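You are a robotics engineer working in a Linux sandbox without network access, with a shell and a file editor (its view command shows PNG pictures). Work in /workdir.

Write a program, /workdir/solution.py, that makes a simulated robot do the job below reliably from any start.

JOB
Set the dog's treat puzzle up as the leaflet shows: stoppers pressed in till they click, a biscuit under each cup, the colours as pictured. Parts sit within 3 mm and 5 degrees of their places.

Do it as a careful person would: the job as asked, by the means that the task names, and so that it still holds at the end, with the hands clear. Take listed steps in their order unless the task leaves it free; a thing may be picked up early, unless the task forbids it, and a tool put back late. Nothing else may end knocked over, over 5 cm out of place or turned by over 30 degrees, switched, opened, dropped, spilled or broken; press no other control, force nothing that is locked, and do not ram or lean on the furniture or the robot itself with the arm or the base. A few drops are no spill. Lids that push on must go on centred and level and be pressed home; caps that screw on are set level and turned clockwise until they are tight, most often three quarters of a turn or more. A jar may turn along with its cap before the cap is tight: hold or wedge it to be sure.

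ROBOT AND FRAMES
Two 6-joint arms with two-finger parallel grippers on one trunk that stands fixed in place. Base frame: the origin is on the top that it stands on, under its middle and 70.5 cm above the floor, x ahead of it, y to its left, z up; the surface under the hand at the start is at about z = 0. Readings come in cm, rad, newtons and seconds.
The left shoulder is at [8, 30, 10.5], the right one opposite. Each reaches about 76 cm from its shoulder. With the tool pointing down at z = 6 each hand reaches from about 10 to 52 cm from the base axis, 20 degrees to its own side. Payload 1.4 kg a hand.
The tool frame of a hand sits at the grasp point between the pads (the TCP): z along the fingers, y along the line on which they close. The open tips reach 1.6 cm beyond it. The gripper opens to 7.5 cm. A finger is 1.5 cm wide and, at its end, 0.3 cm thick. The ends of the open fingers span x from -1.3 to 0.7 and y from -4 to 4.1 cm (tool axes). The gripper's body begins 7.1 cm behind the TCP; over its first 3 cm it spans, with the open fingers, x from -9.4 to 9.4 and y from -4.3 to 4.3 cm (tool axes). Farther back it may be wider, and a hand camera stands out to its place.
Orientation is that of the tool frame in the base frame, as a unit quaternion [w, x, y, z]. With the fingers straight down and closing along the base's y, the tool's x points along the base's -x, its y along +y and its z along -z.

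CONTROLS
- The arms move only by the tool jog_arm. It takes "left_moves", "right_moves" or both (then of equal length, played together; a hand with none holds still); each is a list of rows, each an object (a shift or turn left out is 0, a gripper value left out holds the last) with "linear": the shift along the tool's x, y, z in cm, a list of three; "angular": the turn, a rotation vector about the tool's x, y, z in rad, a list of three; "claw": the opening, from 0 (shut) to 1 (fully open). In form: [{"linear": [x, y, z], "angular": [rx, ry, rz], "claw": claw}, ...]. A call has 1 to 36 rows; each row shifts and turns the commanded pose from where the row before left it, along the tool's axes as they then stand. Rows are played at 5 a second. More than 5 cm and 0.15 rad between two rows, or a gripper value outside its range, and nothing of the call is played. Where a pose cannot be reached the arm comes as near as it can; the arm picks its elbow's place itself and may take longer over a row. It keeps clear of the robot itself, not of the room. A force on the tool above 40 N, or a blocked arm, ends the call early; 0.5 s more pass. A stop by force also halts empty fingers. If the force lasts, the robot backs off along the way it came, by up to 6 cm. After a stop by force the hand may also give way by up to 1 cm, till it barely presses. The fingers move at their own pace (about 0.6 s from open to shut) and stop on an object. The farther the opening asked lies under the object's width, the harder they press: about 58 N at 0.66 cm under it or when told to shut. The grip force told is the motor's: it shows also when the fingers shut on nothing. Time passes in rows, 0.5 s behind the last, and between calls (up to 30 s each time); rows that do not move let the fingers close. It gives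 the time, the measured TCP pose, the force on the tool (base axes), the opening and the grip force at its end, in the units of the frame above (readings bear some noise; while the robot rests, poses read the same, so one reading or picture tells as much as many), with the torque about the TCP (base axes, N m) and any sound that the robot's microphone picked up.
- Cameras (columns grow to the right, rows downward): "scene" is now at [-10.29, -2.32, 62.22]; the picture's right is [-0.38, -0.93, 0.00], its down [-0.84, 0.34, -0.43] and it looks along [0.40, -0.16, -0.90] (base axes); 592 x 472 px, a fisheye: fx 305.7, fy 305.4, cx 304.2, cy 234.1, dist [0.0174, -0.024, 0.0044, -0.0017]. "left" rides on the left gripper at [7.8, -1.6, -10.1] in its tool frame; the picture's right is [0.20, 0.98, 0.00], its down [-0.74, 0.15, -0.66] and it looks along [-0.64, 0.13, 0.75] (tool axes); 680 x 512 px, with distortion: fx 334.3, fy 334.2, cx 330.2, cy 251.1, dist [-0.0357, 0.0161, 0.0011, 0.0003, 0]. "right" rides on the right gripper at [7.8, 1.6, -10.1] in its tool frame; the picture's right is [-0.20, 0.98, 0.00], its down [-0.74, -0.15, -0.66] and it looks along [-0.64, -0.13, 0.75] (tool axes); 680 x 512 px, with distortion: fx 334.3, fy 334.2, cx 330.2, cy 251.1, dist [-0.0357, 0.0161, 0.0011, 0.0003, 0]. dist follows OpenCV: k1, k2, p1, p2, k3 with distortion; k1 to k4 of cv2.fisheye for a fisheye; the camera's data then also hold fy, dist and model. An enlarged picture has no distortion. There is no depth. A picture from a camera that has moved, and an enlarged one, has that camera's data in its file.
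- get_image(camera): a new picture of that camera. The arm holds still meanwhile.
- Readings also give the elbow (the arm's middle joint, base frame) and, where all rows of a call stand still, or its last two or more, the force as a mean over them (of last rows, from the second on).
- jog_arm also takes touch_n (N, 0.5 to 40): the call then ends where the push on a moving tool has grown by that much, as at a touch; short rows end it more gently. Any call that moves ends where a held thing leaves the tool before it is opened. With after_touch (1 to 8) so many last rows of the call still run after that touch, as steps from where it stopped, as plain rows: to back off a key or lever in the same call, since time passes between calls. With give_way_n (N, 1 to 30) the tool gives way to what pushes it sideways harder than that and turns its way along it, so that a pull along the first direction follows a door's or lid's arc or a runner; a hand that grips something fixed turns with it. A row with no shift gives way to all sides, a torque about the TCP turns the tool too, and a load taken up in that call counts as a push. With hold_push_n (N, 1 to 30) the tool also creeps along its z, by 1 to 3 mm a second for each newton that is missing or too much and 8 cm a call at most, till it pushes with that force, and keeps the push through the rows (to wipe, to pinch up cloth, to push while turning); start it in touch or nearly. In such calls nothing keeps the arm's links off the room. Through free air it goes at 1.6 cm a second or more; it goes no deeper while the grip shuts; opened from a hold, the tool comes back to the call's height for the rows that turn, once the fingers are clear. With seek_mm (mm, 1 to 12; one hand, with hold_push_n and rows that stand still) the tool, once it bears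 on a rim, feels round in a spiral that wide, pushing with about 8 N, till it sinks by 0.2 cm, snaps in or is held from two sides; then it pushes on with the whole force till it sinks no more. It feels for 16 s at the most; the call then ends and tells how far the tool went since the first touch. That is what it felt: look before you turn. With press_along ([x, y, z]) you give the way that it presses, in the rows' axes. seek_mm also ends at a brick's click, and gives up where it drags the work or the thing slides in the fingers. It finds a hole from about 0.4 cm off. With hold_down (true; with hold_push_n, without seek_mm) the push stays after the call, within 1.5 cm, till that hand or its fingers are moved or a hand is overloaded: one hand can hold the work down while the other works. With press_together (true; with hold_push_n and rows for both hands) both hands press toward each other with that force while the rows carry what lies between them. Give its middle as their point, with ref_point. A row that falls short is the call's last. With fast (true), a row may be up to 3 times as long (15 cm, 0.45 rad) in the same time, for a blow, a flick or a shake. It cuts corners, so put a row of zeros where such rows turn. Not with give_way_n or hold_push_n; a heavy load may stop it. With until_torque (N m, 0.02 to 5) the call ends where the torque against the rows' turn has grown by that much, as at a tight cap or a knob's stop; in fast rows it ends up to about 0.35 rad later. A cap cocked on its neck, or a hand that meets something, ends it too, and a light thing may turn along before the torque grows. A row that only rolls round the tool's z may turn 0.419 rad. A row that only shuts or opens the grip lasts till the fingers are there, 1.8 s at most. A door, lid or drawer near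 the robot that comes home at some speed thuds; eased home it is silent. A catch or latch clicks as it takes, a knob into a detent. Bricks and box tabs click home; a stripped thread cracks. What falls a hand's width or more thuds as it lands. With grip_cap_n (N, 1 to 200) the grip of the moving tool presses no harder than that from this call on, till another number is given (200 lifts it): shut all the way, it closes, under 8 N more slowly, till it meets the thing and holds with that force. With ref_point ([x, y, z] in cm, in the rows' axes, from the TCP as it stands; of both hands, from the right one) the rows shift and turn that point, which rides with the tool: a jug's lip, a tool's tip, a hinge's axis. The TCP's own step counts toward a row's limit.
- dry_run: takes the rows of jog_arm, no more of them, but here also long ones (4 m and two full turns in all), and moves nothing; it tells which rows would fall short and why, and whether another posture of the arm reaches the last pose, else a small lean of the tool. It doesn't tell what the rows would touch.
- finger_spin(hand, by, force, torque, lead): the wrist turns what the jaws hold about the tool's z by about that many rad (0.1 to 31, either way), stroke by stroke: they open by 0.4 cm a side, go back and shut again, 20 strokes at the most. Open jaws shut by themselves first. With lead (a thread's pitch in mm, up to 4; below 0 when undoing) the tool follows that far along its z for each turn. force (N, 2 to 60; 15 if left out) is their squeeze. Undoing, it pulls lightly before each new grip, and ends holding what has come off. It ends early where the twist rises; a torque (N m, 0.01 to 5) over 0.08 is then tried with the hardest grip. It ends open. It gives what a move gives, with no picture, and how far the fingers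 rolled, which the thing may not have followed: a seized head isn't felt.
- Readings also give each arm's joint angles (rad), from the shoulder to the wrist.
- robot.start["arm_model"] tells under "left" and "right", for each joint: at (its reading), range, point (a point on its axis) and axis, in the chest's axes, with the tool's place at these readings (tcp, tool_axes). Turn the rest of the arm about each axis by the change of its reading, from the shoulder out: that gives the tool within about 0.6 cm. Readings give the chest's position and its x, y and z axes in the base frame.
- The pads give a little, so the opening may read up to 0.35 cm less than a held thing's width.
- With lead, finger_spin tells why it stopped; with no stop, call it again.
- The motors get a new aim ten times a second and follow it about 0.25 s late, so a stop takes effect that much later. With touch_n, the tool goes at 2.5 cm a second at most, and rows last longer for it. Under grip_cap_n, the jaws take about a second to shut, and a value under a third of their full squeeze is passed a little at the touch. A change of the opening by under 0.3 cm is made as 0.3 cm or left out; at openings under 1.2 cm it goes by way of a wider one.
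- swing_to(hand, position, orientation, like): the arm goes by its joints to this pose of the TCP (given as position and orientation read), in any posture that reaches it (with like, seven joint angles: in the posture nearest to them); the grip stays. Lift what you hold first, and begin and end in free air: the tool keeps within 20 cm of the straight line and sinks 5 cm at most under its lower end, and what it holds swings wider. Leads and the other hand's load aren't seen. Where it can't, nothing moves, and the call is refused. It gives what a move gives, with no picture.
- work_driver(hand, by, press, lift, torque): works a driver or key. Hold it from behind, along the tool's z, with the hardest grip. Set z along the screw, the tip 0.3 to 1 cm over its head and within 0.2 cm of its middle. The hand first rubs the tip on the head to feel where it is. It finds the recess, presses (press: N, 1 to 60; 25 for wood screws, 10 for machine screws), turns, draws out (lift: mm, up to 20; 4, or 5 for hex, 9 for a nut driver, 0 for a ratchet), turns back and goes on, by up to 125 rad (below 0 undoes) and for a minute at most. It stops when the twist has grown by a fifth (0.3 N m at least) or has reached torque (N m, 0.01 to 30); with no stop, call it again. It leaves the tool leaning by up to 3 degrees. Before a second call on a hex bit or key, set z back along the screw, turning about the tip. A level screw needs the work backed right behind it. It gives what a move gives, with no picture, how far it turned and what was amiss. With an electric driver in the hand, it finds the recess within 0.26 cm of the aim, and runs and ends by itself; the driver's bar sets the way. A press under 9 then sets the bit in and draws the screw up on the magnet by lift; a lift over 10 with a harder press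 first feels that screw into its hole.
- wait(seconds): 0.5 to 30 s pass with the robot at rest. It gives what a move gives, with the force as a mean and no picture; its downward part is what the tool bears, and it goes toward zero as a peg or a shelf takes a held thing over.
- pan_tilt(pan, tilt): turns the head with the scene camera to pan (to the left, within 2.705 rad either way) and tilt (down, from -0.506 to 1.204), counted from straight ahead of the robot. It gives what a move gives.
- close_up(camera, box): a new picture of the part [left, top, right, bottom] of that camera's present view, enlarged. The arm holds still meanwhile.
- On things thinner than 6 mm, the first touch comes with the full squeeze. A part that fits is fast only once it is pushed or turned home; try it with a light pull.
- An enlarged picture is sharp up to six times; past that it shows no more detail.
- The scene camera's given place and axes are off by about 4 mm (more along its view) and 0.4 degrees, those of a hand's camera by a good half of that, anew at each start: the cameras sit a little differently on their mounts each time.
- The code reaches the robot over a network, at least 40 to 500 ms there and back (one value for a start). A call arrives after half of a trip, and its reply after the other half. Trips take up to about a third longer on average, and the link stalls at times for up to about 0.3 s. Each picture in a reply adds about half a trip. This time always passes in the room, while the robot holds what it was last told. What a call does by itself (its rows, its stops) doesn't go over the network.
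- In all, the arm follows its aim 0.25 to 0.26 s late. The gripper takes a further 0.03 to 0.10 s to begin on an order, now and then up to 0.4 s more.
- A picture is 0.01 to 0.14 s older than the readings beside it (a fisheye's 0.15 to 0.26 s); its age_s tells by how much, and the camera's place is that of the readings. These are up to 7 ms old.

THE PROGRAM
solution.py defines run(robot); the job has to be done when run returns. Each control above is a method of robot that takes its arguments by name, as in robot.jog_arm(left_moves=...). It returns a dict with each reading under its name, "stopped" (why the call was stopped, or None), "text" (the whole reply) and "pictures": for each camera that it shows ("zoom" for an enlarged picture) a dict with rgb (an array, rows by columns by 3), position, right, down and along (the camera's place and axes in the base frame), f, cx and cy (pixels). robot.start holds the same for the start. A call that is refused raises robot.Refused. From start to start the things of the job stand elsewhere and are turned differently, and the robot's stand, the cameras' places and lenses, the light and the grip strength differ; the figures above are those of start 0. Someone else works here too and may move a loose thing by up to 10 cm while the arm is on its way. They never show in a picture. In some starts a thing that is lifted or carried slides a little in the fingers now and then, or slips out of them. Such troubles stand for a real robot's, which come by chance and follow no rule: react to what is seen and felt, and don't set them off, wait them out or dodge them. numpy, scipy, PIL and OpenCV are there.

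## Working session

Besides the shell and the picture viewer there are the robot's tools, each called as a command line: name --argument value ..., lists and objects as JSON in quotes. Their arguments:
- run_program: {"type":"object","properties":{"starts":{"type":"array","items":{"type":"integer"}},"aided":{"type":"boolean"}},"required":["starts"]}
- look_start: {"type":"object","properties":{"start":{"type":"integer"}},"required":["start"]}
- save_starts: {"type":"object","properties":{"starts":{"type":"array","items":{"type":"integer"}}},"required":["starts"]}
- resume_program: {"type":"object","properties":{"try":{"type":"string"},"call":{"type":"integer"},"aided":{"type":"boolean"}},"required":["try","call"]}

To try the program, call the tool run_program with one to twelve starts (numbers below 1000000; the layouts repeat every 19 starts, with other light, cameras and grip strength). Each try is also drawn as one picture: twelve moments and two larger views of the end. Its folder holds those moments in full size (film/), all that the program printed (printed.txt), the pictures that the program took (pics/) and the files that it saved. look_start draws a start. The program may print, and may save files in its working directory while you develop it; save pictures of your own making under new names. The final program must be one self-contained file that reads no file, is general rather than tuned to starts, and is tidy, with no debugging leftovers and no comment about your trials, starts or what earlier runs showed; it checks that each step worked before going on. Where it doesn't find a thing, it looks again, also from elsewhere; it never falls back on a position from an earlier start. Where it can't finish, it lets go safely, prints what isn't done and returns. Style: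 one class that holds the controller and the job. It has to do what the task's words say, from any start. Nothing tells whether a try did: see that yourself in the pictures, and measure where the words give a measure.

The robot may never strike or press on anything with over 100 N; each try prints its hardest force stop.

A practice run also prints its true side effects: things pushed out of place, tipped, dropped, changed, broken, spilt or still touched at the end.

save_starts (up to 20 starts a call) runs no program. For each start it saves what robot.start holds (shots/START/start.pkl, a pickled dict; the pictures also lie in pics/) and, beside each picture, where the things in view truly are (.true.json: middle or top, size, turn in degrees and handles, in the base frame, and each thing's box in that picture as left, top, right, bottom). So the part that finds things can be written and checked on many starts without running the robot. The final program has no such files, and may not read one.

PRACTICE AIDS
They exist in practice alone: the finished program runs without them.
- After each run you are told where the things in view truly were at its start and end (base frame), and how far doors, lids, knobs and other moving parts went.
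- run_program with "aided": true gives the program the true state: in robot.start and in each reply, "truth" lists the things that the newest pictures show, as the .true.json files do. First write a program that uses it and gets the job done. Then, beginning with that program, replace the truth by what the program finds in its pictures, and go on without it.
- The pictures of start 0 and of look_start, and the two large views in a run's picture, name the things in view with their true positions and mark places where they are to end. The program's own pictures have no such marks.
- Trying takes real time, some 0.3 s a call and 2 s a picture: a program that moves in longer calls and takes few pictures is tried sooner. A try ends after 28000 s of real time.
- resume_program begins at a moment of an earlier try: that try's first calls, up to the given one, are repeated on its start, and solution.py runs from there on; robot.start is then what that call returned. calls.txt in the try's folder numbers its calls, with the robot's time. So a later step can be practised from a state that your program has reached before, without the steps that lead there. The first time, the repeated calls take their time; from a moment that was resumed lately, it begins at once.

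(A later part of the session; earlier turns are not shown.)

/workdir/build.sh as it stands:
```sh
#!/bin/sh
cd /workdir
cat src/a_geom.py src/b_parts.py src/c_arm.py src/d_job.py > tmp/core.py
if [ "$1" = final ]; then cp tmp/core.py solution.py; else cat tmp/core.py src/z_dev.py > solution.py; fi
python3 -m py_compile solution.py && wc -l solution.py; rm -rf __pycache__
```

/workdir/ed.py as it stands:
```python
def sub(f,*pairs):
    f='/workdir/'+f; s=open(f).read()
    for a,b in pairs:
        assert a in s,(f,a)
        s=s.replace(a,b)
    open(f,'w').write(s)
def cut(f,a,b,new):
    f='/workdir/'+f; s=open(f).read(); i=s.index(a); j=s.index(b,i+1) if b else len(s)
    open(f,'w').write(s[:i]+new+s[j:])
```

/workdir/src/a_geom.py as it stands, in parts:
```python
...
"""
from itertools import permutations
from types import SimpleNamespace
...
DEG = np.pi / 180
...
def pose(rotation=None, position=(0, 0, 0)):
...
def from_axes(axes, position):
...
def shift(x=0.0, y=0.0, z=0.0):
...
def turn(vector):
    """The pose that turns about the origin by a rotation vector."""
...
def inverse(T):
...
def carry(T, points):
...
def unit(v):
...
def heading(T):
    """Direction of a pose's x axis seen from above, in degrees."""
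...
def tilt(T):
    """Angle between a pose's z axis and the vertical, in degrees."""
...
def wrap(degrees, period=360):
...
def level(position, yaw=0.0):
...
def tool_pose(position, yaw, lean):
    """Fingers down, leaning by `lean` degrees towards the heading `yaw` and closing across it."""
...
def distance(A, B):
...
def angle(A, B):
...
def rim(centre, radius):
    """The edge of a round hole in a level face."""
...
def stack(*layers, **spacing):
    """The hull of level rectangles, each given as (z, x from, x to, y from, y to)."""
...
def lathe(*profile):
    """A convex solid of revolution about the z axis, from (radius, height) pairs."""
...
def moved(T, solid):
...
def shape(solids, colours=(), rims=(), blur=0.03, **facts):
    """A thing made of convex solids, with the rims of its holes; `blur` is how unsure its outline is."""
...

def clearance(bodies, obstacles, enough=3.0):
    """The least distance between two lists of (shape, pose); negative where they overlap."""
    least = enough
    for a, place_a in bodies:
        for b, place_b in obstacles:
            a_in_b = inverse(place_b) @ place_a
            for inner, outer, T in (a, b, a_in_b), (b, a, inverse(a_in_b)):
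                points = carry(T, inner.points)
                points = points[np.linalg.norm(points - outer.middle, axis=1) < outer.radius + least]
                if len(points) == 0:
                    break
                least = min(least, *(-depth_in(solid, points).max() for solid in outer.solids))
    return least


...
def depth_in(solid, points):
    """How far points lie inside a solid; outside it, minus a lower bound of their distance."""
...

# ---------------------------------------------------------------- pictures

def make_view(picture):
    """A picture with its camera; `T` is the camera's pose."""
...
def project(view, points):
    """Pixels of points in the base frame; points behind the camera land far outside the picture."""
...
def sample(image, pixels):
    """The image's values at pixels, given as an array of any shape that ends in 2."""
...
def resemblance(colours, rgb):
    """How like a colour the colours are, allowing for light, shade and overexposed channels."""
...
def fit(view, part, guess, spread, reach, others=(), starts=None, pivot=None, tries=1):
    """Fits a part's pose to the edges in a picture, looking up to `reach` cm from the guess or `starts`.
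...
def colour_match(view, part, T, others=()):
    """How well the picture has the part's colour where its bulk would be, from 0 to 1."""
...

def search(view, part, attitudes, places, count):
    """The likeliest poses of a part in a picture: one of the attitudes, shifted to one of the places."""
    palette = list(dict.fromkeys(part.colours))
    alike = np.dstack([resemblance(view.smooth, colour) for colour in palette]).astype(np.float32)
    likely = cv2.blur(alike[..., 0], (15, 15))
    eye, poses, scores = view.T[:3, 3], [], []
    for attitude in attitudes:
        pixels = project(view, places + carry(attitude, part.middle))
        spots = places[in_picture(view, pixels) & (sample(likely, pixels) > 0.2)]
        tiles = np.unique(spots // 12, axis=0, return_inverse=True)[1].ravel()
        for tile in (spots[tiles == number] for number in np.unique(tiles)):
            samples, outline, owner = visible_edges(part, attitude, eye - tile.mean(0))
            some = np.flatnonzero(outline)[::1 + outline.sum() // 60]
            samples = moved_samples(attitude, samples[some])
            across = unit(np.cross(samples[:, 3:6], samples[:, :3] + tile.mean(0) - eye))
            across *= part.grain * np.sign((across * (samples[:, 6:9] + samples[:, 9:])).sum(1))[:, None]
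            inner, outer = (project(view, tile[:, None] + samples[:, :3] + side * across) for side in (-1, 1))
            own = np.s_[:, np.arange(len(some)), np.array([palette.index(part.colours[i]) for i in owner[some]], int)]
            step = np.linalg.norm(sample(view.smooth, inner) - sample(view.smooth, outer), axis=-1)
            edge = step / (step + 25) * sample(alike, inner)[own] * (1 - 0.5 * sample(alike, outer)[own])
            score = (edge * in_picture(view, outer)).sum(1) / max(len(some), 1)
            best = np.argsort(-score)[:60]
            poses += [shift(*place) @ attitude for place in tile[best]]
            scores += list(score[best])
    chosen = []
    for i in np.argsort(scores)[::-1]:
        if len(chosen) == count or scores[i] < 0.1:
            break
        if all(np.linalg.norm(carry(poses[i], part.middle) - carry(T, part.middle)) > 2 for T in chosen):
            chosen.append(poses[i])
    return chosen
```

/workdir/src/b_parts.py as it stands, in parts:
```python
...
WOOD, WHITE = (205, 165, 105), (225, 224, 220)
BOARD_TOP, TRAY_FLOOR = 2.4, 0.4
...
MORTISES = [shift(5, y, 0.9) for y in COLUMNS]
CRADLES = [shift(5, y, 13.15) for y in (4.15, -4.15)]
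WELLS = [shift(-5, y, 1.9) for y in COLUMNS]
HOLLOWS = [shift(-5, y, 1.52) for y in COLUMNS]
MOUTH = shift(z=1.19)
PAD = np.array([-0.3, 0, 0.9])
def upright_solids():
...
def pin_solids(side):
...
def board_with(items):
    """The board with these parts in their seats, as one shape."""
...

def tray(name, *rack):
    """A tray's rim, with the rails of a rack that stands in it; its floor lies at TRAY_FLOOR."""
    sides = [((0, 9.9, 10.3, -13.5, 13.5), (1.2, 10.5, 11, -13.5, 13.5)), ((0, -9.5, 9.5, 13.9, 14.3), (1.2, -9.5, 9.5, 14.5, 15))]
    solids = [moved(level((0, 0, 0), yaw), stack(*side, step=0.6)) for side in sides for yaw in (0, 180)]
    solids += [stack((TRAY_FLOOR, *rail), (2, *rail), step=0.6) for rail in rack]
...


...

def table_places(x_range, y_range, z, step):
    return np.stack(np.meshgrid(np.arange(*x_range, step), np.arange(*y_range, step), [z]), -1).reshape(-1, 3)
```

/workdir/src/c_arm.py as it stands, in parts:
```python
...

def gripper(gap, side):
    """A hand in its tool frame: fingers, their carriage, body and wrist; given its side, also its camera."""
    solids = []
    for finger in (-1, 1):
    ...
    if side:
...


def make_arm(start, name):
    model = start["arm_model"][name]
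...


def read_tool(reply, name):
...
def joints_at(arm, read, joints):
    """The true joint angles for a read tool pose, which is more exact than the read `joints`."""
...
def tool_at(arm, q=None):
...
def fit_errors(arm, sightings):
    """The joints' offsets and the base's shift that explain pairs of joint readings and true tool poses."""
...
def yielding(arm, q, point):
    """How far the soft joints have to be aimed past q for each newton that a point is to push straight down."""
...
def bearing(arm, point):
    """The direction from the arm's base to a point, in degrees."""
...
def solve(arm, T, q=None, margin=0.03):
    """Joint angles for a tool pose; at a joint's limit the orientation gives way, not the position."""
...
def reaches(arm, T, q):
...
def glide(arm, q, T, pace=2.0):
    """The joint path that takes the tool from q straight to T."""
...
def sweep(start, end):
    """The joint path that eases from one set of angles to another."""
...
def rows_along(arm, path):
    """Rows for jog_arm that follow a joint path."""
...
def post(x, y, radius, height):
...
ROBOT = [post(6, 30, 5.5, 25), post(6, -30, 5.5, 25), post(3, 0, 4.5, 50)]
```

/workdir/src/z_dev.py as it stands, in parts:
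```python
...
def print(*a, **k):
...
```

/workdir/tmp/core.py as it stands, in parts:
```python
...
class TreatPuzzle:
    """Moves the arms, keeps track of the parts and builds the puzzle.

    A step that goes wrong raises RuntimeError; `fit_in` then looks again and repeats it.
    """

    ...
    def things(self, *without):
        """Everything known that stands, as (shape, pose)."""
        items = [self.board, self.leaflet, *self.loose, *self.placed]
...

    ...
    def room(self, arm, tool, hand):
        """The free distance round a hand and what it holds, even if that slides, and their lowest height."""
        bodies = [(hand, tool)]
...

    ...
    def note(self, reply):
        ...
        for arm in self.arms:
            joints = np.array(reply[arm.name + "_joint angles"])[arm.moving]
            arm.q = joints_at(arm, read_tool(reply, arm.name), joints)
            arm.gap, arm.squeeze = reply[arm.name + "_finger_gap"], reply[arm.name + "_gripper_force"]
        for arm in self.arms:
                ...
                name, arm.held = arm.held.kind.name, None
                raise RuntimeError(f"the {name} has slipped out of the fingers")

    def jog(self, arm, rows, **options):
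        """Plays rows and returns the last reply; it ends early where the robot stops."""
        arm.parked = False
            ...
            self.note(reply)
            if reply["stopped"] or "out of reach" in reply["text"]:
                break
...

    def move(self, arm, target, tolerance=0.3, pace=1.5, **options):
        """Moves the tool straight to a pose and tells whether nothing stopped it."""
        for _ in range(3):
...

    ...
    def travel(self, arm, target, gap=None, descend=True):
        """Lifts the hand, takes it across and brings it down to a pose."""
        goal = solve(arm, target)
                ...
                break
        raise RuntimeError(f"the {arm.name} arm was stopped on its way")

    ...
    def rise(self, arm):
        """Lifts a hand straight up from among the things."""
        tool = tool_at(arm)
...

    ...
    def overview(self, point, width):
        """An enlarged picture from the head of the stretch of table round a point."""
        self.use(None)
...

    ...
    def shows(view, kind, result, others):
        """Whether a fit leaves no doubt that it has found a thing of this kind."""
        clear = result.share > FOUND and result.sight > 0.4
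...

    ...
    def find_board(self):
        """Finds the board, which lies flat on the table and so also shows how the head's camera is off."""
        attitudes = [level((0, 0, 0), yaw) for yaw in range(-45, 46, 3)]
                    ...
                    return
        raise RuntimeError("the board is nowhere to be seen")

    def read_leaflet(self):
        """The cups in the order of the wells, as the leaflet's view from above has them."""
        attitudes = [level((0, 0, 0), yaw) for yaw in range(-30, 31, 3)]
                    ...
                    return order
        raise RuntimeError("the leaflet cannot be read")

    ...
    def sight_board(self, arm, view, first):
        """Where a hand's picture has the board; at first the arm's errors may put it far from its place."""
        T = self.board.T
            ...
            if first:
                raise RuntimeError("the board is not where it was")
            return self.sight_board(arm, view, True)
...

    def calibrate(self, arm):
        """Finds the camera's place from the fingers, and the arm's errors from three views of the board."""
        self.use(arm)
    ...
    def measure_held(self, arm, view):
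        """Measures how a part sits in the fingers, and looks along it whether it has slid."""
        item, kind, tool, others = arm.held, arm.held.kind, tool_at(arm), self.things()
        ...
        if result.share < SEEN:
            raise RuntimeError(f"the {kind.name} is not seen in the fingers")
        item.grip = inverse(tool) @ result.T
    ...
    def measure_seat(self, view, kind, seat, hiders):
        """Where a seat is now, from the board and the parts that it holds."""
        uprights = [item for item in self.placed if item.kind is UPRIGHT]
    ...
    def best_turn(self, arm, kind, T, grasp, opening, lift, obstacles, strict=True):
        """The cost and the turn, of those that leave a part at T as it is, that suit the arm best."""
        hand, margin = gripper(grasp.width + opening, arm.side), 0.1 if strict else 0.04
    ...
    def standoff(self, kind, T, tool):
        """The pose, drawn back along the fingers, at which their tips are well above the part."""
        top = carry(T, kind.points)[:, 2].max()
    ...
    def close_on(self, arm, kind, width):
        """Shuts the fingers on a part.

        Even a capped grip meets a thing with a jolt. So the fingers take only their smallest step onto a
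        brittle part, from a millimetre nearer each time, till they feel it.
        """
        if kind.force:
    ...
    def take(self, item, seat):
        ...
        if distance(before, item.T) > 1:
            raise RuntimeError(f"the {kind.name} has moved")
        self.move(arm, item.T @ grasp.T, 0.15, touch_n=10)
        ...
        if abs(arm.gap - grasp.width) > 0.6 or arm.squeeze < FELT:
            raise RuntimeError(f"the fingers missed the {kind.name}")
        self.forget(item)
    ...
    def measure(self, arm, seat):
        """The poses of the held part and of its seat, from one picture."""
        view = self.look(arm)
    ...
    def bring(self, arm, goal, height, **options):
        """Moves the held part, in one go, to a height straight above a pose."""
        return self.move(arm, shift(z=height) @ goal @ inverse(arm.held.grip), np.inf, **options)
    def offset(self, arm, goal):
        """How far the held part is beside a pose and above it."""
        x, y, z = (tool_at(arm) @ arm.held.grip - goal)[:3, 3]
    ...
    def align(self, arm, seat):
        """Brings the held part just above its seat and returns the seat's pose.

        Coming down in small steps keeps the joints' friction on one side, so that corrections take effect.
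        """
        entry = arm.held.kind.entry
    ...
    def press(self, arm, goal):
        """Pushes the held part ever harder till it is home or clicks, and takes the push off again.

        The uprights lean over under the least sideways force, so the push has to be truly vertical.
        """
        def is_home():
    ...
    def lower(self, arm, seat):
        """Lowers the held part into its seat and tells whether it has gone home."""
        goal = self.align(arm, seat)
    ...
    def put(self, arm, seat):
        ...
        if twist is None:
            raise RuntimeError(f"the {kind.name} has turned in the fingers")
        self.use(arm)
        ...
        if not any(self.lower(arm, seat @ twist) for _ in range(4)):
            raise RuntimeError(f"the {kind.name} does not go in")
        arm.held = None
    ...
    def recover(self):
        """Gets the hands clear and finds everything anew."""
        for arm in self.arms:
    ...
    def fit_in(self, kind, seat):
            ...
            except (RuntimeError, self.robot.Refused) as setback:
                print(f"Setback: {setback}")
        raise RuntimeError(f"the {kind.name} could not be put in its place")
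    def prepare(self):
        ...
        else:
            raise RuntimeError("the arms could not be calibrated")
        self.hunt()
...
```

View /workdir/tmp/a.png

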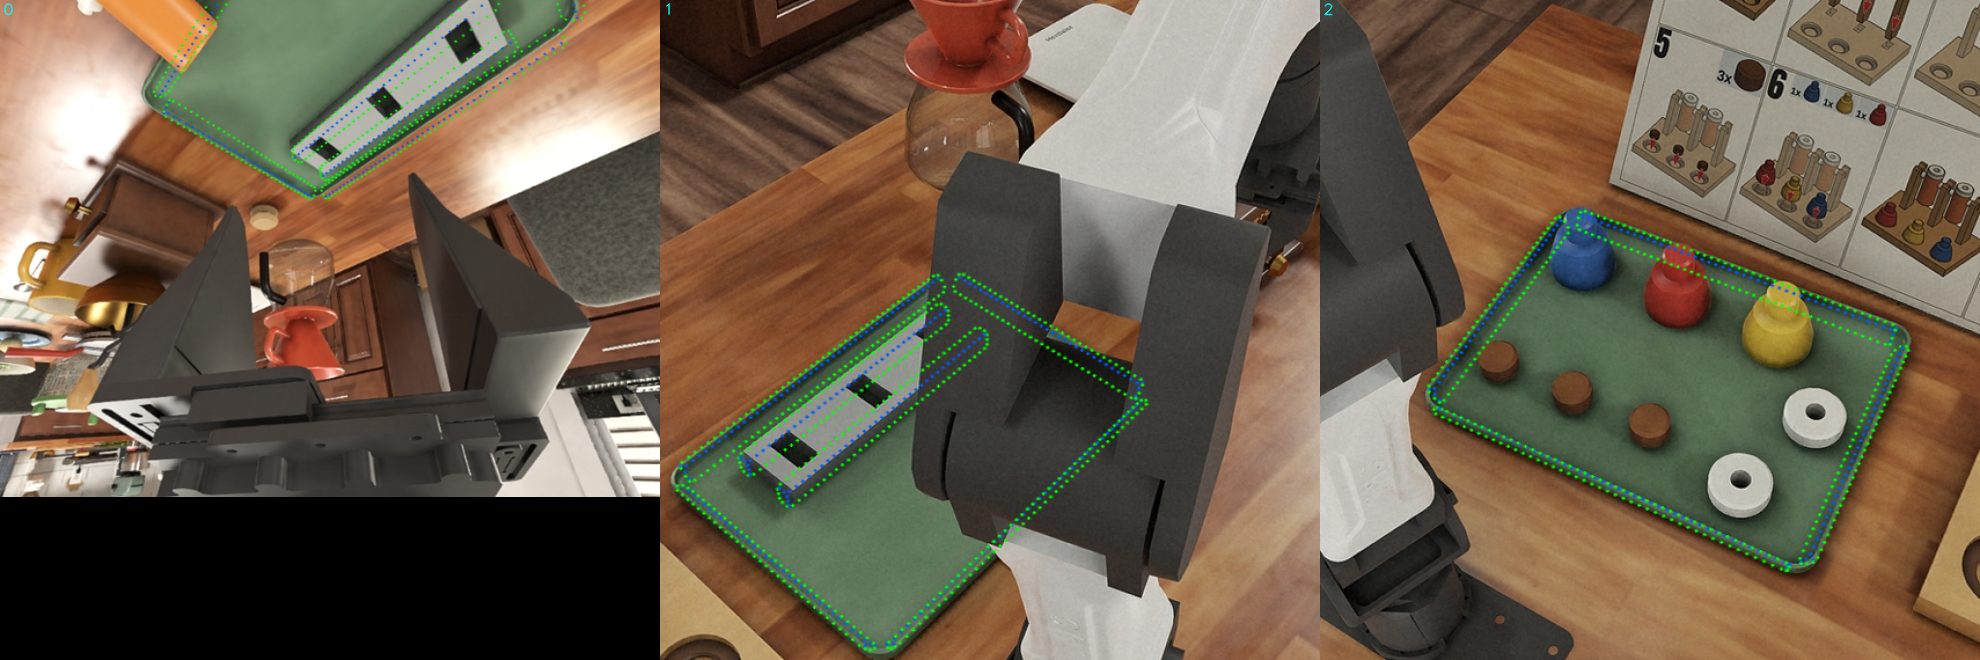

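```bash
cd /workdir && cp -r src tmp/src_043 && python3 - <<'E'
from ed import *
sub('src/a_geom.py',('from itertools import permutations','from collections import Counter\nfrom itertools import permutations, product'),
('''def search(view, part, attitudes, places, count):
    """The likeliest poses of a part in a picture: one of the attitudes, shifted to one of the places."""''','''def search(view, part, attitudes, places, count, variants=1):
    """The likeliest poses of a part in a picture: one of the attitudes, shifted to one of the places.

    Of the `count` poses, no more than `variants` lie at one place.
    """'''),
('''            best = np.argsort(-score)[:60]
            poses += [shift(*place) @ attitude for place in tile[best]]
            scores += list(score[best])
    chosen = []
    for i in np.argsort(scores)[::-1]:
        if len(chosen) == count or scores[i] < 0.1:
            break
        if all(np.linalg.norm(carry(poses[i], part.middle) - carry(T, part.middle)) > 2 for T in chosen):
            chosen.append(poses[i])
    return chosen''','''            hits += [(score[i], tile[i], attitude) for i in np.argsort(-score)[:60] if score[i] > 0.1]
    chosen, middle = [], shift(*part.middle)
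    for _, place, attitude in sorted(hits, key=lambda hit: -hit[0]):
        T = shift(*place) @ attitude
        near = [other for other in chosen if distance(T @ middle, other @ middle) < 2]
        if len(near) < variants and all(angle(T, other) > 15 for other in near):
            chosen.append(T)
        if len(chosen) == count:
            break
    return chosen'''),
('eye, poses, scores = view.T[:3, 3], [], []','eye, hits = view.T[:3, 3], []'),
('''def clearance(''','''def lowest(body, T):
    return (body.points @ T[2, :3]).min() + T[2, 3]


def clearance('''))
cut('src/b_parts.py','def tray(','def table_places(','''def tray(name, *racks):
    """A tray as the head sees it; `rim` is what stands up from its floor, with the rails of a rack."""
    def block(*outline):
        return stack((TRAY_FLOOR, *outline), (2, *outline), step=0.4)

    slab = stack((0, -10.3, 10.3, -14.3, 14.3), (1.2, -11, 11, -15, 15), step=0.5)
    sides = (10.3, 11, -14, 14), (-10, 10, 14.3, 15)
    walls = [moved(level((0, 0, 0), yaw), stack((0, *side), (1.2, *side), step=0.6)) for side in sides for yaw in (0, 180)]
    rails = [block(x, x + 0.7, y0, y1) for x0, x1, y0, y1 in racks for x in (x0, x1 - 0.7)]
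    return shape([slab] + [block(*rack) for rack in racks], [(100, 125, 95)] + [(175, 175, 178)] * len(racks),
                 name=name, grain=0.5, rim=shape(walls + rails))


def grasps(*kinds):
    """Ways to hold a standing part, from (turn about it, height of the pads, its width there, dislike)."""
    return [SimpleNamespace(T=tool_pose(Z * height, yaw, lean) @ shift(*-PAD), width=width, direct=True,
                            cost=dislike + ((lean - 22) / 12) ** 2)
            for yaw, height, width, dislike in kinds for lean in (-6, 1, 8, 15, 22, 29, 36, 43)]


def part(name, solids, colours, rims=(), **facts):
    """A loose part, which looks the same after a turn by `period`.

    `force` is the grip on it (None if it is brittle) and `push` the most that it is pushed home with.
    It is carried to `hover` above its seat and can first touch the seat from `entry` above.
    Once dropped it may lie in one of its `falls`, given as (tilt, turn about itself). It is then taken
    at one of its `waists`, and comes to stand if it is let go at a tilt of no more than `steady`.
    """
    return shape(solids, colours, rims, name=name, grain=0.3, **facts)


def cup(name, colour):
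    solids = [lathe((2.5, 0), (2.61, 0.11), (2.61, 0.8), (2.0, 3.4), (1.2, 3.9)),
              lathe((1.2, 3.9), (1.2, 5.5), (1.0, 5.7))]
    return part(name, solids, [colour] * 2, period=15, grasps=grasps((0, 5.0, 2.4, 0)), printed=0.65 * np.array(colour),
                force=18, push=4, entry=0.5, hover=3.5, falls=[(103, 0)], waists=[4.7, 5.1], steady=30)


BOARD = board_with([])
TRAYS = [tray("tray with the rack", (2.85, 7.55, -9.9, 9.9)), tray("plain tray")]
LEAFLET = shape([stack((0, 0, 19, -21, 21), (26.4, 14.5, 14.6, -21, 21), step=0.8)], [(185, 183, 175)],
                name="leaflet", grain=0.8)
PAGE = np.array([unit((14.5, 0, 26.4)), Y, (0, 0, 0)])
PICTURED_WELLS = np.array([(2.2, y, 4.05) for y in (-12.2, -15.3, -18.3)])
UPRIGHT = part("upright", upright_solids(), [WOOD] * 4, period=180, grasps=grasps((0, 9.5, 1.6, 0), (90, 10.5, 4.0, 6)),
               force=55, push=8, entry=1.5, hover=3.5, falls=[(90, 90), (90, 0)], waists=[9.5, 7.5], steady=0)
BOTTLE = part("bottle", [lathe((1.92, -6.66), (2.1, -6.48), (2.1, 1.84)), *pin_solids(1), *pin_solids(-1)],
              [(205, 122, 52)] + [WHITE] * 4, [rim(Z * 1.84, 1.74)], period=180,
              grasps=grasps((90, -1.8, 4.2, 0), (70, -1.8, 4.2, 0.5), (110, -1.8, 4.2, 0.5), (0, 1.8, 4.2, 12)),
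              force=25, push=4, entry=2.75, hover=5.0, falls=[(90, 25), (90, -25)], waists=[-2.4, -3.6, -4.6], steady=15)
STOPPER = part("stopper", [lathe((2.16, 0.65), (2.16, 1.76), (1.96, 1.96)), lathe((1.58, 0), (1.7, 0.18), (1.7, 0.65))],
               [WHITE] * 2, [rim(Z * 1.96, 0.7)], period=15, grasps=grasps((0, 1.6, 4.3, 0)),
               force=50, push=32, entry=0.65, hover=2.8, falls=[(90, 0), (180, 0)], waists=[1.2], steady=60)
BISCUIT = part("biscuit", [lathe((1.2, 0), (1.45, 0.25), (1.45, 1.55), (1.2, 1.8))], [(135, 88, 58)], period=15,
               grasps=grasps((0, 1.45, 2.9, 0)), force=None, push=0, entry=0.4, hover=2.8,
               falls=[(90, 0)], waists=[0.9], steady=45)
CUPS = [cup("red cup", (180, 60, 50)), cup("yellow cup", (215, 185, 70)), cup("blue cup", (60, 100, 165))]
KIT = [UPRIGHT] * 3 + [BOTTLE] * 2 + [STOPPER] * 2 + [BISCUIT] * 3 + CUPS
KINDS = {kind.name: kind for kind in KIT}


def resting(kind, rotation):
    """The pose in which a part that is turned so rests on the plane z = 0, with its middle over the origin."""
    x, y, _ = carry(rotation, kind.middle)
    return shift(-x, -y, -lowest(kind, rotation)) @ rotation


def attitudes_of(kind, fallen):
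    """The ways in which a part may stand or, after a fall, also lie."""
    turns = [turn(Z * yaw * DEG) for yaw in (range(-90, 90, 10) if kind.period == 180 else [0])]
    for over, roll in kind.falls if fallen else ():
        yaws = np.arange(0, 360, min(15, 36 / kind.radius)) if over < 180 else [0]
        turns += [turn(Z * yaw * DEG) @ turn(Y * over * DEG) @ turn(Z * roll * DEG) for yaw in yaws]
    return [resting(kind, rotation) for rotation in turns]


def leeway(kind, fallen):
    """How far a loose part may be from where it is looked for, as `fit` takes it."""
    spin = 8 if kind.period == 180 else 0.1
    return (0.7, 0.7, 0.7, 8, 8, spin) if fallen else (1, 1, 0.25, 0.6, 0.6, spin)


def pads_on(grip):
    """In a held part's frame: the point between the pads, with y across them and z along the part."""
    tool = inverse(grip)
    across = unit(tool[:3, 1] * [1, 1, 0])
    return from_axes([np.cross(across, Z), across, Z], carry(tool, PAD))


def slack(item):
    """How far a held part can slide before it leaves the fingers."""
    return max(0.1, item.kind.points[:, 2].max() - pads_on(item.grip)[2, 3])


def fit_held(view, kind, tool, grips, others, loose=False):
    """Fits a held part, which can only shift and turn as the pads let it, from each of the grips."""
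    spread = (0.6, 0.12, 0.6, 2, 10) if loose else (0.6, 0.08, 0.6, 1, 8)
    return fit(view, kind, tool @ grips[0], (*spread, 8 if kind is BOTTLE else 0.7), 0.6, others,
               starts=[tool @ grip for grip in grips], pivot=pads_on(grips[0]), tries=4)


''')
sub('src/c_arm.py',('''def make_arm(''','''def headroom(hand, tool, floor):
    """How far the fingers have to be raised to clear a floor, and the height of the hand's body over it."""
    heights = [(solid.corners @ tool[2, :3]).min() + tool[2, 3] - floor for solid in hand.solids]
    lift = max(0, 0.25 - min(heights[:4]))
    return lift, min(heights[4:]) + lift


def holds_on(item, side):
    """Ways to take a part however it lies: with the pads level, at any lean that the table allows."""
    kind, up = item.kind, item.T[2, :3]
    if kind is UPRIGHT or abs(up[2]) > 0.95:
        yaws = range(0, 360, 90 if kind is UPRIGHT else 30)
    else:
        yaws = np.degrees(np.arctan2(up[1], up[0])) + np.array([0, 180])
    for yaw in yaws:
        width = 4.0 if kind is UPRIGHT and yaw % 180 else kind.grasps[0].width
        hand = gripper(width + 2, side)
        for height, lean in product(kind.waists, range(-180, 180, 5)):
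            tool = item.T @ tool_pose(Z * height, yaw, lean) @ shift(*-PAD)
            if abs(tool[2, 1]) < 0.4 and tool[2, 2] < -0.6:
                lift, spare = headroom(hand, tool, lowest(kind, item.T))
                if lift < 0.6 and spare > 0.9:
                    yield SimpleNamespace(T=inverse(item.T) @ shift(z=lift) @ tool, width=width, direct=False,
                                          cost=2 / spare + 2 * lift)


def releases(kind, grasp, side):
    """The poses, with their costs, in which a held part can be let go just over the origin.

    It is turned about the line between the pads, best so far that it comes to stand.
    """
    hand, across = gripper(grasp.width + 1, side), pads_on(inverse(grasp.T))[:3, 1]
    for degrees in range(-180, 180, 5):
        rests = [(0, kind.steady)] + [(over, 12 if kind is STOPPER else 4) for over, _ in kind.falls]
        costs = [over / 6 + 3 * ((abs(degrees) - over) / (most + 1)) ** 2
                 for over, most in rests if abs(abs(degrees) - over) <= most]
        T = shift(z=0.1) @ resting(kind, turn(across * degrees * DEG))
        if costs and (T @ grasp.T)[2, 2] < -0.4:
            lift, spare = headroom(hand, T @ grasp.T, 0)
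            if lift < 0.45 and spare > 0.9:
                yield min(costs) + 2 / spare + 2 * lift, shift(z=lift) @ T


def make_arm('''),
('def gripper(gap, side):','@lru_cache(64)\ndef gripper(gap, side):'))
sub('src/a_geom.py',('from itertools','from functools import lru_cache\nfrom itertools'))
E
cat > src/d_job.py <<'E'


# ---------------------------------------------------------------- the job

SEEN, FOUND = 0.3, 0.42  # how clearly an outline has to show where it is expected, and elsewhere
FELT = 2.5  # N of grip
PATIENCE = 9  # tries for one step


class TreatPuzzle:
    """Moves the arms, keeps track of the parts and builds the puzzle.

    A step that goes wrong raises RuntimeError; `build` then clears the hands, looks again and repeats it.
    """

    def __init__(self, robot):
        self.robot = robot
        self.arms = [make_arm(robot.start, name) for name in ("left", "right")]
        self.head_mount = np.eye(4)
        self.board = self.leaflet = None
        self.trays, self.loose, self.placed, self.doubts, self.steps = [], [], [], [], []
        self.drop = None
        self.sure = self.clicked = False
        self.tries, self.chance = 0, np.random.default_rng(0)
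        self.note(robot.start)

    # ------------------------------------------------------------ what stands where

    def things(self, *without):
        """Everything known that stands, as (shape, pose)."""
        items = [self.board, self.leaflet, *self.loose, *self.placed]
        items = [item for item in items if item and all(item is not other for other in without)]
        return [(item.kind, self.pose_of(item)) for item in items] + [(kind.rim, T) for kind, T in self.trays]

    def pose_of(self, item):
        return self.board.T @ item.seat if hasattr(item, "seat") else item.T

    def forget(self, item):
        self.loose = [other for other in self.loose if other is not item]
        self.placed = [other for other in self.placed if other is not item]

    def missing(self):
        """How many parts of each name are not known to be anywhere."""
        known = self.loose + self.placed + [arm.held for arm in self.arms if arm.held]
        return Counter(kind.name for kind in KIT) - Counter(item.kind.name for item in known)

    def room(self, arm, tool, hand):
        """The free distance round a hand and what it holds, even if that slides, and their lowest height."""
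        bodies = [(hand, tool)]
        for depth in {0, max(0, slack(arm.held) - 1)} if arm.held else ():
            bodies.append((arm.held.kind, shift(z=-depth) @ tool @ arm.held.grip))
        return clearance(bodies, self.things() + ROBOT), min(lowest(body, T) for body, T in bodies)

    # ------------------------------------------------------------ moving

    def note(self, reply):
        """Takes over the readings and checks that the hands still have what they held."""
        self.clicked |= "snap" in reply.get("heard", "")
        for arm in self.arms:
            joints = np.array(reply[arm.name + "_joint angles"])[arm.moving]
            arm.q = joints_at(arm, read_tool(reply, arm.name), joints)
            arm.gap, arm.squeeze = reply[arm.name + "_finger_gap"], reply[arm.name + "_gripper_force"]
        for arm in self.arms:
            if arm.held and (arm.gap < arm.held.width - 0.8 or arm.squeeze < 1.2):
                name, arm.held, self.drop = arm.held.kind.name, None, (arm, *tool_at(arm)[:2, 3])
                raise RuntimeError(f"the {name} has slipped out of the fingers")

    def jog(self, arm, rows, **options):
        """Plays rows and returns the last reply; it ends early where the robot stops."""
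        arm.parked = False
        for first in range(0, len(rows), 36):
            reply = self.robot.jog_arm(**{arm.name + "_moves": rows[first:first + 36]}, **options)
            self.note(reply)
            if reply["stopped"] or "out of reach" in reply["text"]:
                break
        return reply

    def move(self, arm, target, tolerance=0.3, pace=1.5, **options):
        """Moves the tool straight to a pose and tells whether nothing stopped it."""
        for _ in range(3):
            path = glide(arm, arm.q, target, pace)
            if self.jog(arm, rows_along(arm, path), **options)["stopped"]:
                return False
            if distance(tool_at(arm), tool_at(arm, path[-1])) < tolerance:
                break
        return True

    def route(self, arm, goal, hand):
        """The joint paths up, across and down to a goal. Parts are carried as low as is safe."""
        floor = 2.5 if arm.held and self.sure and not self.missing() else 17
        best = -np.inf, None
        for height in range(6, 36, 3):
            up, down = (glide(arm, q, shift(z=max(0, height - tool_at(arm, q)[2, 3])) @ tool_at(arm, q))
                        for q in (arm.q, goal))
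            across = sweep(up[-1], down[-1])
            rooms = np.array([self.room(arm, tool_at(arm, q), hand) for q in across[::2] + across[-1:]])
            spare = min(rooms[:, 0].min() - 1.8, rooms[:, 1].min() - floor)
            if spare > best[0] + 0.1:
                best = spare, (up, across, down[::-1])
            if spare >= 0:
                break
        return best[1]

    def travel(self, arm, target, gap=None, descend=True):
        """Lifts the hand, takes it across and brings it down to a pose."""
        goal = solve(arm, target)
        for _ in range(3):
            up, across, down = self.route(arm, goal, gripper(max(arm.gap, gap or 0), arm.side))
            path = up + across + (down if descend else [])
            rows = rows_along(arm, path)
            if gap is not None:
                rows[len(rows) // 2]["claw"] = min(gap / 7.5, 1.0)
            reply = self.jog(arm, rows)
            if not reply["stopped"] and distance(tool_at(arm), tool_at(arm, path[-1])) < 3:
                return
            if "out of reach" not in reply["text"]:
                break
        raise RuntimeError(f"the {arm.name} arm was stopped on its way")

    def set_gap(self, arm, gap, **options):
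        self.jog(arm, [{"claw": min(gap / 7.5, 1.0)}, {}, {}], **options)

    def rise(self, arm):
        """Lifts a hand straight up from among the things."""
        tool = tool_at(arm)
        if tool[2, 3] < 21:
            self.move(arm, shift(z=22 - tool[2, 3]) @ tool, tolerance=2)

    def use(self, arm):
        """Parks the other arms out of this one's way; with None, all arms out of the head's view."""
        for other in self.arms:
            if other is not arm and not other.parked:
                yaw = 100 * other.side
                self.travel(other, tool_pose(carry(level(other.points[0] * [1, 1, 0], yaw), (29, 0, 24)), yaw, 28))
                other.parked = True

    # ------------------------------------------------------------ seeing

    def look(self, arm):
        view = make_view(self.robot.get_image(camera=arm.name)["pictures"][arm.name])
        arm.q = joints_at(arm, view.T @ inverse(arm.read_mount), arm.q - arm.offsets)
        view.T = tool_at(arm) @ arm.mount
        view.hiders = [(gripper(arm.gap + (0.7 if arm.held else 0), None), tool_at(arm))]
        return view

    def overview(self, point, width):
        """An enlarged picture from the head of the stretch of table round a point."""
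        self.use(None)
        camera = make_view(self.robot.start["pictures"]["scene"])
        sight = np.asarray(point) - camera.T[:3, 3]
        down = np.arctan2(-sight[2], np.hypot(sight[0], sight[1]))
        self.note(self.robot.pan_tilt(pan=float(np.arctan2(sight[1], sight[0])), tilt=float(min(down, 1.2))))
        half = camera.f[0] * np.arctan(width / 2 / np.linalg.norm(sight))
        box = np.r_[np.maximum(camera.centre - half, 0), np.minimum(camera.centre + half, camera.size)]
        view = make_view(self.robot.close_up(camera="scene", box=box.astype(int).tolist())["pictures"]["zoom"])
        view.T = view.T @ self.head_mount
        return view

    def look_at(self, arm, x, y):
        """Takes a picture of a place on the table with a hand's camera, from a safe height."""
        self.use(arm)
        point = np.array([x, y, 0.0])
        for height in 21, 24, 27:
            target = tool_pose(point + Z * height, bearing(arm, point), 15)
            if self.room(arm, tool_at(arm, solve(arm, target)), gripper(7.5, arm.side))[0] > 2.5:
                break
        self.travel(arm, shift(*-4 * unit(point - arm.points[0]) * [1, 1, 0]) @ target, 7.5)
        return self.look(arm)

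    @staticmethod
    def shows(view, kind, result, others):
        """Whether a fit leaves no doubt that it has found a thing of this kind."""
        clear = result.share > FOUND and result.sight > 0.4
        return clear and colour_match(view, kind, result.T, others) > 0.5

    def find_board(self):
        """Finds the board, which lies flat on the table and so also shows how the head's camera is off."""
        attitudes = [level((0, 0, 0), yaw) for yaw in range(-45, 46, 3)]
        for point in (28, -8, 0), (28, 12, 0), (28, -28, 0):
            view = self.overview(point, 50)
            for guess in search(view, BOARD, attitudes, table_places((10, 50), (-40, 30), 0, 0.65), 5):
                others = [(item.kind, guess @ item.seat) for item in self.placed]
                result = fit(view, BOARD, guess, (2, 2, 1, 0.4, 0.4, 5), 1.25, others, tries=3)
                if self.shows(view, BOARD, result, others):
                    self.board = SimpleNamespace(kind=BOARD, T=level((*result.T[:2, 3], 0), heading(result.T)))
                    self.head_mount = self.head_mount @ inverse(view.T) @ self.board.T @ inverse(result.T) @ view.T
                    return
        raise RuntimeError("the board is nowhere to be seen")

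    def read_leaflet(self):
        """The cups in the order of the wells, as the leaflet's view from above has them."""
        attitudes = [level((0, 0, 0), yaw) for yaw in range(-30, 31, 3)]
        disc, slips = (table_places((-size, size), (-size, size), 0, 0.25) @ PAGE for size in (0.6, 2.0))
        pictured = slips[:, None, None] + PICTURED_WELLS[:, None] + disc
        for point in (50, 15, 10), (50, -10, 10), (45, 30, 10), (50, 5, 5):
            view = self.overview(point, 62)
            guesses = search(view, LEAFLET, attitudes, table_places((25, 60), (-45, 45), 0, 1.0), 5)
            fits = [fit(view, LEAFLET, T, (2, 2, 0.3, 0.3, 0.3, 5), 2.0, tries=3) for T in guesses]
            for result in sorted(fits, key=lambda result: -result.share):
                if self.shows(view, LEAFLET, result, []):
                    self.leaflet = SimpleNamespace(kind=LEAFLET, T=result.T)
                    colours = np.median(sample(view.smooth, project(view, carry(result.T, pictured))), axis=2)
                    matches = [(resemblance(colours, [cup.printed for cup in order]).min(1).max(), order)
                               for order in permutations(CUPS)]
                    (match, order), (second, _) = sorted(matches, key=lambda match: -match[0])[:2]
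                    if match > max(0.2, 1.5 * second):
                        return order
        raise RuntimeError("the leaflet cannot be read")

    def find_trays(self, views):
        self.trays, others = [], self.things()
        for kind in TRAYS:
            attitudes = [level((0, 0, 0), yaw + flip) for yaw in range(-30, 31, 4) for flip in (0, 180)]
            places = table_places((12, 45), (-60, 45), 0, 0.8)
            guesses = [(view, T) for view in views for T in search(view, kind, attitudes, places, 2)
                       if all(distance(T, other) > 20 for _, other in self.trays)]
            fits = [(view, fit(view, kind, T, (1, 1, 0.2, 0.3, 0.3, 3), 1.0, others, tries=3)) for view, T in guesses]
            found = [result for view, result in fits if self.shows(view, kind, result, others)]
            if found:
                T = max(found, key=lambda result: result.score * result.sight).T
                self.trays.append((kind, level((*T[:2, 3], 0), heading(T))))

    def spot(self, view, kind, fallen, area):
        """Fits of loose parts that a picture shows; the less of one is in sight, the clearer it has to be."""
        others, count = self.things(), self.missing()[kind.name] + 4
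        places = table_places(*area, TRAY_FLOOR / 2, 1.3 * kind.grain)
        places[depth_in(BOARD.solids[0], carry(inverse(self.board.T), places + Z)) > 0, 2] = BOARD_TOP
        variants = 3 if fallen or kind.period == 180 else 1
        guesses = search(view, kind, attitudes_of(kind, fallen), places, count * variants, variants)
        guesses += [self.board.T @ seat @ shift(z=height) for other, seat in self.undone()[:1] if fallen and other is kind
                    for height in (0, kind.entry)]
        fits = [fit(view, kind, T, leeway(kind, fallen), 0.75, others, tries=3) for T in guesses
                if clearance([(kind, T)], self.things(self.board), 0) > -1]
        return [result for result in fits
                if self.shows(view, kind, result, others) and result.share > FOUND + 0.4 * (1 - result.sight)]

    def collect(self, views, fallen, area=((6, 52), (-66, 50))):
        """Adds the missing parts that the pictures show; those that a closer look has belied count less."""
        for name in list(self.missing()):
            kind, found = KINDS[name], []
            middle = shift(*kind.middle)
            for result in (result for view in views for result in self.spot(view, kind, fallen, area)):
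                doubts = sum(distance(result.T, item.T) < 1.5 and angle(result.T, item.T) < 12 for item in self.doubts)
                found.append((result.score - 0.1 * doubts, result.T))
            for score, T in sorted(found, key=lambda entry: -entry[0]):
                twins = [distance(T @ middle, place @ middle) for other, place in self.things() if other is kind]
                apart = all(gap > max(2.4, kind.radius / 2) for gap in twins)
                if score > 0.35 and self.missing()[name] and apart and clearance([(kind, T)], self.things(), 0) > -0.95:
                    self.loose.append(SimpleNamespace(kind=kind, T=T, fallen=fallen))

    def track(self, view, item, reach):
        """Measures a loose part again and tells whether it is still there."""
        kind, others = item.kind, self.things(item)
        result = fit(view, kind, item.T, leeway(kind, item.fallen), reach, others, tries=5)
        if not self.shows(view, kind, result, others):
            return False
        item.T = result.T
        return True

    def survey(self, fallen):
        """Checks the loose parts with the head, and looks for those that are missing."""
        views = [self.overview(point, 48) for point in ((29, 23, 2), (29, -42, 4), (26, -9, 2))]
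        self.loose = [item for item in self.loose if any(self.track(view, item, 0.75) for view in views)]
        self.collect(views, fallen)
        if len(self.trays) < len(TRAYS):
            self.find_trays(views)

    def hunt(self, fallen):
        """Looks for the parts that are still missing from one place after another, first where one fell."""
        left, right = self.arms
        places = [(right, 28, -42), (right, 22, -54), (right, 36, -12), (left, 28, 26), (left, 22, 2), (left, 26, 40),
                  (right, 44, -36), (right, 18, -16), (left, 38, 6)]
        for arm, x, y in ([self.drop] if self.drop else []) + places:
            if self.missing():
                self.collect([self.look_at(arm, x, y)], fallen)

    def sight_board(self, arm, view, first):
        """Where a hand's picture has the board; at first the arm's errors may put it far from its place."""
        T = self.board.T
        if first:
            attitudes = [turn((np.array(step) - 1) * 4 * DEG) @ pose(T[:3, :3]) for step in np.ndindex(3, 3, 3)]
            places = T[:3, 3] + np.vstack([table_places((-4, 4), (-4, 4), z, 0.65) for z in (-1.5, 0, 1.5)])
            starts = search(view, BOARD, attitudes, places, 5)
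            result = fit(view, BOARD, T, (2, 2, 2, 4, 4, 4), 1.2, starts=starts, tries=3)
        else:
            wrist = inverse(T) @ tool_at(arm) @ shift(z=-12)
            result = fit(view, BOARD, T, (1, 1, 1, 4, 4, 4), 1.2, pivot=wrist, tries=6)
        if result.share > FOUND:
            return result.T
        if first:
            raise RuntimeError("the board is not where it was")
        return self.sight_board(arm, view, True)

    def calibrate(self, arm):
        """Finds the camera's place from the fingers, and the arm's errors from three views of the board."""
        self.use(arm)
        sightings = []
        for aside, roll, lean, height in (-4, 0, 16, 12), (10, 30, 35, 18), (6, 40, 5, 9):
            point = carry(self.board.T, (0, aside * arm.side, BOARD_TOP))
            target = tool_pose(point, bearing(arm, point) + roll * arm.side, lean) @ shift(z=-height)
            if sightings:
                self.jog(arm, rows_along(arm, sweep(arm.q, solve(arm, target))))
            else:
                self.travel(arm, target)
            view, tool = self.look(arm), tool_at(arm)
            if not sightings:
                bare = SimpleNamespace(**{**vars(view), "hiders": []})
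                fingers = fit(bare, gripper(arm.gap, None), tool, (0.2, 0.2, 0.2, 0.1, 0.1, 0.1), 0.7, pivot=np.eye(4))
                arm.mount = inverse(fingers.T) @ view.T
                view.T = tool @ arm.mount
            joints = arm.q - arm.offsets
            sightings.append((joints, self.board.T @ inverse(self.sight_board(arm, view, not sightings)) @ tool))
            arm.offsets, arm.base = fit_errors(arm, sightings)
            arm.q = joints + arm.offsets

    def measure_held(self, arm, view):
        """Measures how a part sits in the fingers, and looks along it whether it has slid."""
        item, kind, tool, others = arm.held, arm.held.kind, tool_at(arm), self.things()
        result = fit_held(view, kind, tool, [item.taken, item.grip], others)
        rolls = (0, -7, 7) if kind is BOTTLE else (0,)
        slid = max((fit_held(view, kind, tool, [item.grip @ level(-Z * depth, roll) for roll in rolls], others, True)
                    for depth in np.arange(0.5, slack(item) + 0.5, 0.6)), key=lambda other: other.score)
        if slid.score > result.score + 0.05 and slid.share > SEEN:
            grips = [inverse(tool) @ slid.T @ shift(x, 0, z) for x in (0, -0.4, 0.4) for z in (0, -0.3, 0.3)]
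            result = fit_held(view, kind, tool, grips, others, True)
            item.taken = inverse(tool) @ result.T
        if result.share < SEEN:
            raise RuntimeError(f"the {kind.name} is not seen in the fingers")
        item.grip = inverse(tool) @ result.T
        return result.T

    def measure_seat(self, view, kind, seat, hiders, reach=0.6):
        """Where a seat is now, from the board and the parts that it holds."""
        uprights = [item for item in self.placed if item.kind is UPRIGHT]
        others, model = self.things(self.board, *uprights) + hiders, board_with(uprights)
        board = fit(view, model, self.board.T, (0.5, 0.5, 0.3, 0.3, 0.3, 1.5), reach, others, tries=5)
        if board.share < SEEN:
            raise RuntimeError("the board is not where it was")
        if kind is not STOPPER:
            self.board.T = board.T
            return board.T @ seat
        bottle = min((item for item in self.placed if item.kind is BOTTLE), key=lambda item: distance(item.seat, seat))
        result = fit(view, BOTTLE, board.T @ bottle.seat, (0.2, 0.3, 0.2, 0.7, 4, 1), 0.6, self.things(bottle) + hiders,
                     pivot=np.eye(4), tries=3)
        if result.share > SEEN:
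            bottle.hangs = inverse(board.T) @ result.T
        return board.T @ bottle.hangs @ inverse(bottle.seat) @ seat

    def misplaced(self, view, item):
        """Whether a picture clearly shows that a part is not in its seat."""
        kind = item.kind
        goal = self.measure_seat(view, kind, item.seat, [] if kind is UPRIGHT else [(kind, self.pose_of(item))])
        others, spin = self.things(item), kind.period == 180
        snug = fit(view, kind, goal, (0.1, 0.1, 0.1, 1.5, 1.5, 0.1 + spin), 0.3, others, tries=3)
        free = fit(view, kind, goal, (0.6, 0.6, 0.6, 6, 6, 0.1 + 6 * spin), 0.9, others, tries=5)
        off = distance(goal @ shift(*kind.middle), free.T @ shift(*kind.middle)) > 0.35 or angle(goal, free.T) > 5
        return snug.sight > 0.3 and (snug.share < 0.17 or off and free.score > snug.score + 0.15)

    def inspect(self):
        """Checks from the head that the parts are still in their seats, and takes back the steps of the others."""
        self.find_board()
        view = self.overview(carry(self.board.T, (0, 0, 6)), 36)
        for item in self.placed[::-1]:
            if self.misplaced(view, item):
                print(f"Setback: a {item.kind.name} is no longer in its place")
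                self.forget(item)

    # ------------------------------------------------------------ planning

    def whim(self):
        """A random cost, so that a step that has gone wrong is not tried in the same way each time."""
        return self.chance.uniform(0, 2 * max(0, self.tries - 1))

    def strain(self, arm, tool, lift, margin):
        """How badly a pose suits an arm; infinite unless it reaches the pose and can lift the tool from it."""
        if abs(wrap(heading(tool) + 180 - bearing(arm, tool[:3, 3]))) > 115:
            return np.inf
        q, raised = solve(arm, tool, margin=margin), shift(z=lift) @ tool
        if not (reaches(arm, tool, q) and reaches(arm, raised, solve(arm, raised, q, margin))):
            return np.inf
        return ((q[4] - np.pi / 2) / 0.6) ** 2 + q[5] ** 2 + max(0, -tool[1, 3] * arm.side - 16)

    def best_turn(self, arm, kind, T, grasp, opening, lift, obstacles, strict=True):
        """The cost and the turn, of those that leave a part at T as it is, that suit the arm best."""
        hand, options = gripper(grasp.width + opening, arm.side), []
        for yaw in range(0, 360, kind.period):
            twist = turn(Z * yaw * DEG)
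            tool = T @ twist @ grasp.T
            cost = self.strain(arm, tool, lift, 0.1 if strict else 0.04)
            if kind is STOPPER and T[2, 3] > 10:
                cost += 6 * (tool[:3, 1] @ self.board.T[:3, 1]) ** 2
            options.append((cost, twist))
        best = np.inf, None
        for cost, twist in sorted(options, key=lambda option: option[0]):
            if cost < best[0]:
                room = clearance([(hand, T @ twist @ grasp.T)], obstacles + ROBOT, 2)
                if room > (0.25 if strict else -0.2):
                    best = min(best, (cost + 3 * (2 - room) ** 2, twist), key=lambda option: option[0])
        return best

    def plan_direct(self, item, seat):
        """The arm and the grasp, if any, with which a part can both be taken and be put in its seat."""
        kind, best = item.kind, (np.inf, None)
        ends = (self.board.T @ seat, 0.8, kind.hover, self.things(item, self.board)), (item.T, 2, 1, self.things(item))
        for arm in sorted(self.arms, key=lambda arm: abs(arm.points[0, 1] - item.T[1, 3])):
            for grasp in sorted(kind.grasps, key=lambda grasp: grasp.cost):
                cost = grasp.cost + self.whim()
                for T, opening, lift, obstacles in ends:
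                    if cost < best[0]:
                        more, twist = self.best_turn(arm, kind, T, grasp, opening, lift, obstacles)
                        cost += more
                if cost < best[0]:
                    best = cost, (arm, SimpleNamespace(T=twist @ grasp.T, width=grasp.width, direct=True))
        return best[1]

    def free_spots(self, item):
        """The level places near a part, well clear of everything else, at which it could be set down."""
        spots, others = table_places((14, 46), (-52, 40), 0, 3), self.things(item) + ROBOT
        for _, T in self.trays:
            spots[(np.abs(carry(inverse(T), spots)[:, :2]) < (11, 15)).all(1), 2] = TRAY_FLOOR
        board = carry(inverse(self.board.T), spots)
        spots = spots[(np.abs(board[:, :2]) > (9.2, 12.5)).any(1)]
        rooms = np.array([clearance([(PROBE, shift(*spot))], others, 7) for spot in spots])
        costs = np.linalg.norm(spots - item.T[:3, 3], axis=1) / 8 - rooms + [self.whim() / 4 for _ in spots]
        return [spots[i] for i in np.argsort(costs) if rooms[i] > 2.5][:30]

    def place_for(self, arm, item, grasp, T, spots):
        """A pose at one of the spots, T turned about the vertical, in which the arm can let go of a part."""
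        hand, obstacles = gripper(grasp.width + 1, arm.side), self.things(item) + ROBOT + BOUNDS
        for spot, yaw in product(spots, (0, 30, -30, 60, -60, 85, -85)):
            goal = level(spot, bearing(arm, spot) + yaw - heading(T @ grasp.T) - 180) @ T
            tool = goal @ grasp.T
            bodies = [(item.kind, shift(z=1.3) @ goal), (hand, tool), (hand, tool @ shift(z=-4))]
            if self.strain(arm, tool, 2, 0.08) < 12 and clearance(bodies, obstacles) > 0.9:
                return goal
        return None

    def can_take(self, arm, item, grasp):
        tool = item.T @ grasp.T
        shut, wide = (gripper(grasp.width + opening, arm.side) for opening in (0.4, 2))
        back = self.standoff(item.kind, item.T, tool)
        return (self.strain(arm, tool, 1, 0.08) < 12 and distance(tool_at(arm, solve(arm, back)), back) < 0.3
                and clearance([(shut, tool), (wide, tool)], [(item.kind, item.T)]) > 0.05
                and clearance([(wide, tool), (wide, back)], self.things(item) + ROBOT) > 0.1 - 0.05 * self.tries)

    def plan_detour(self, item):
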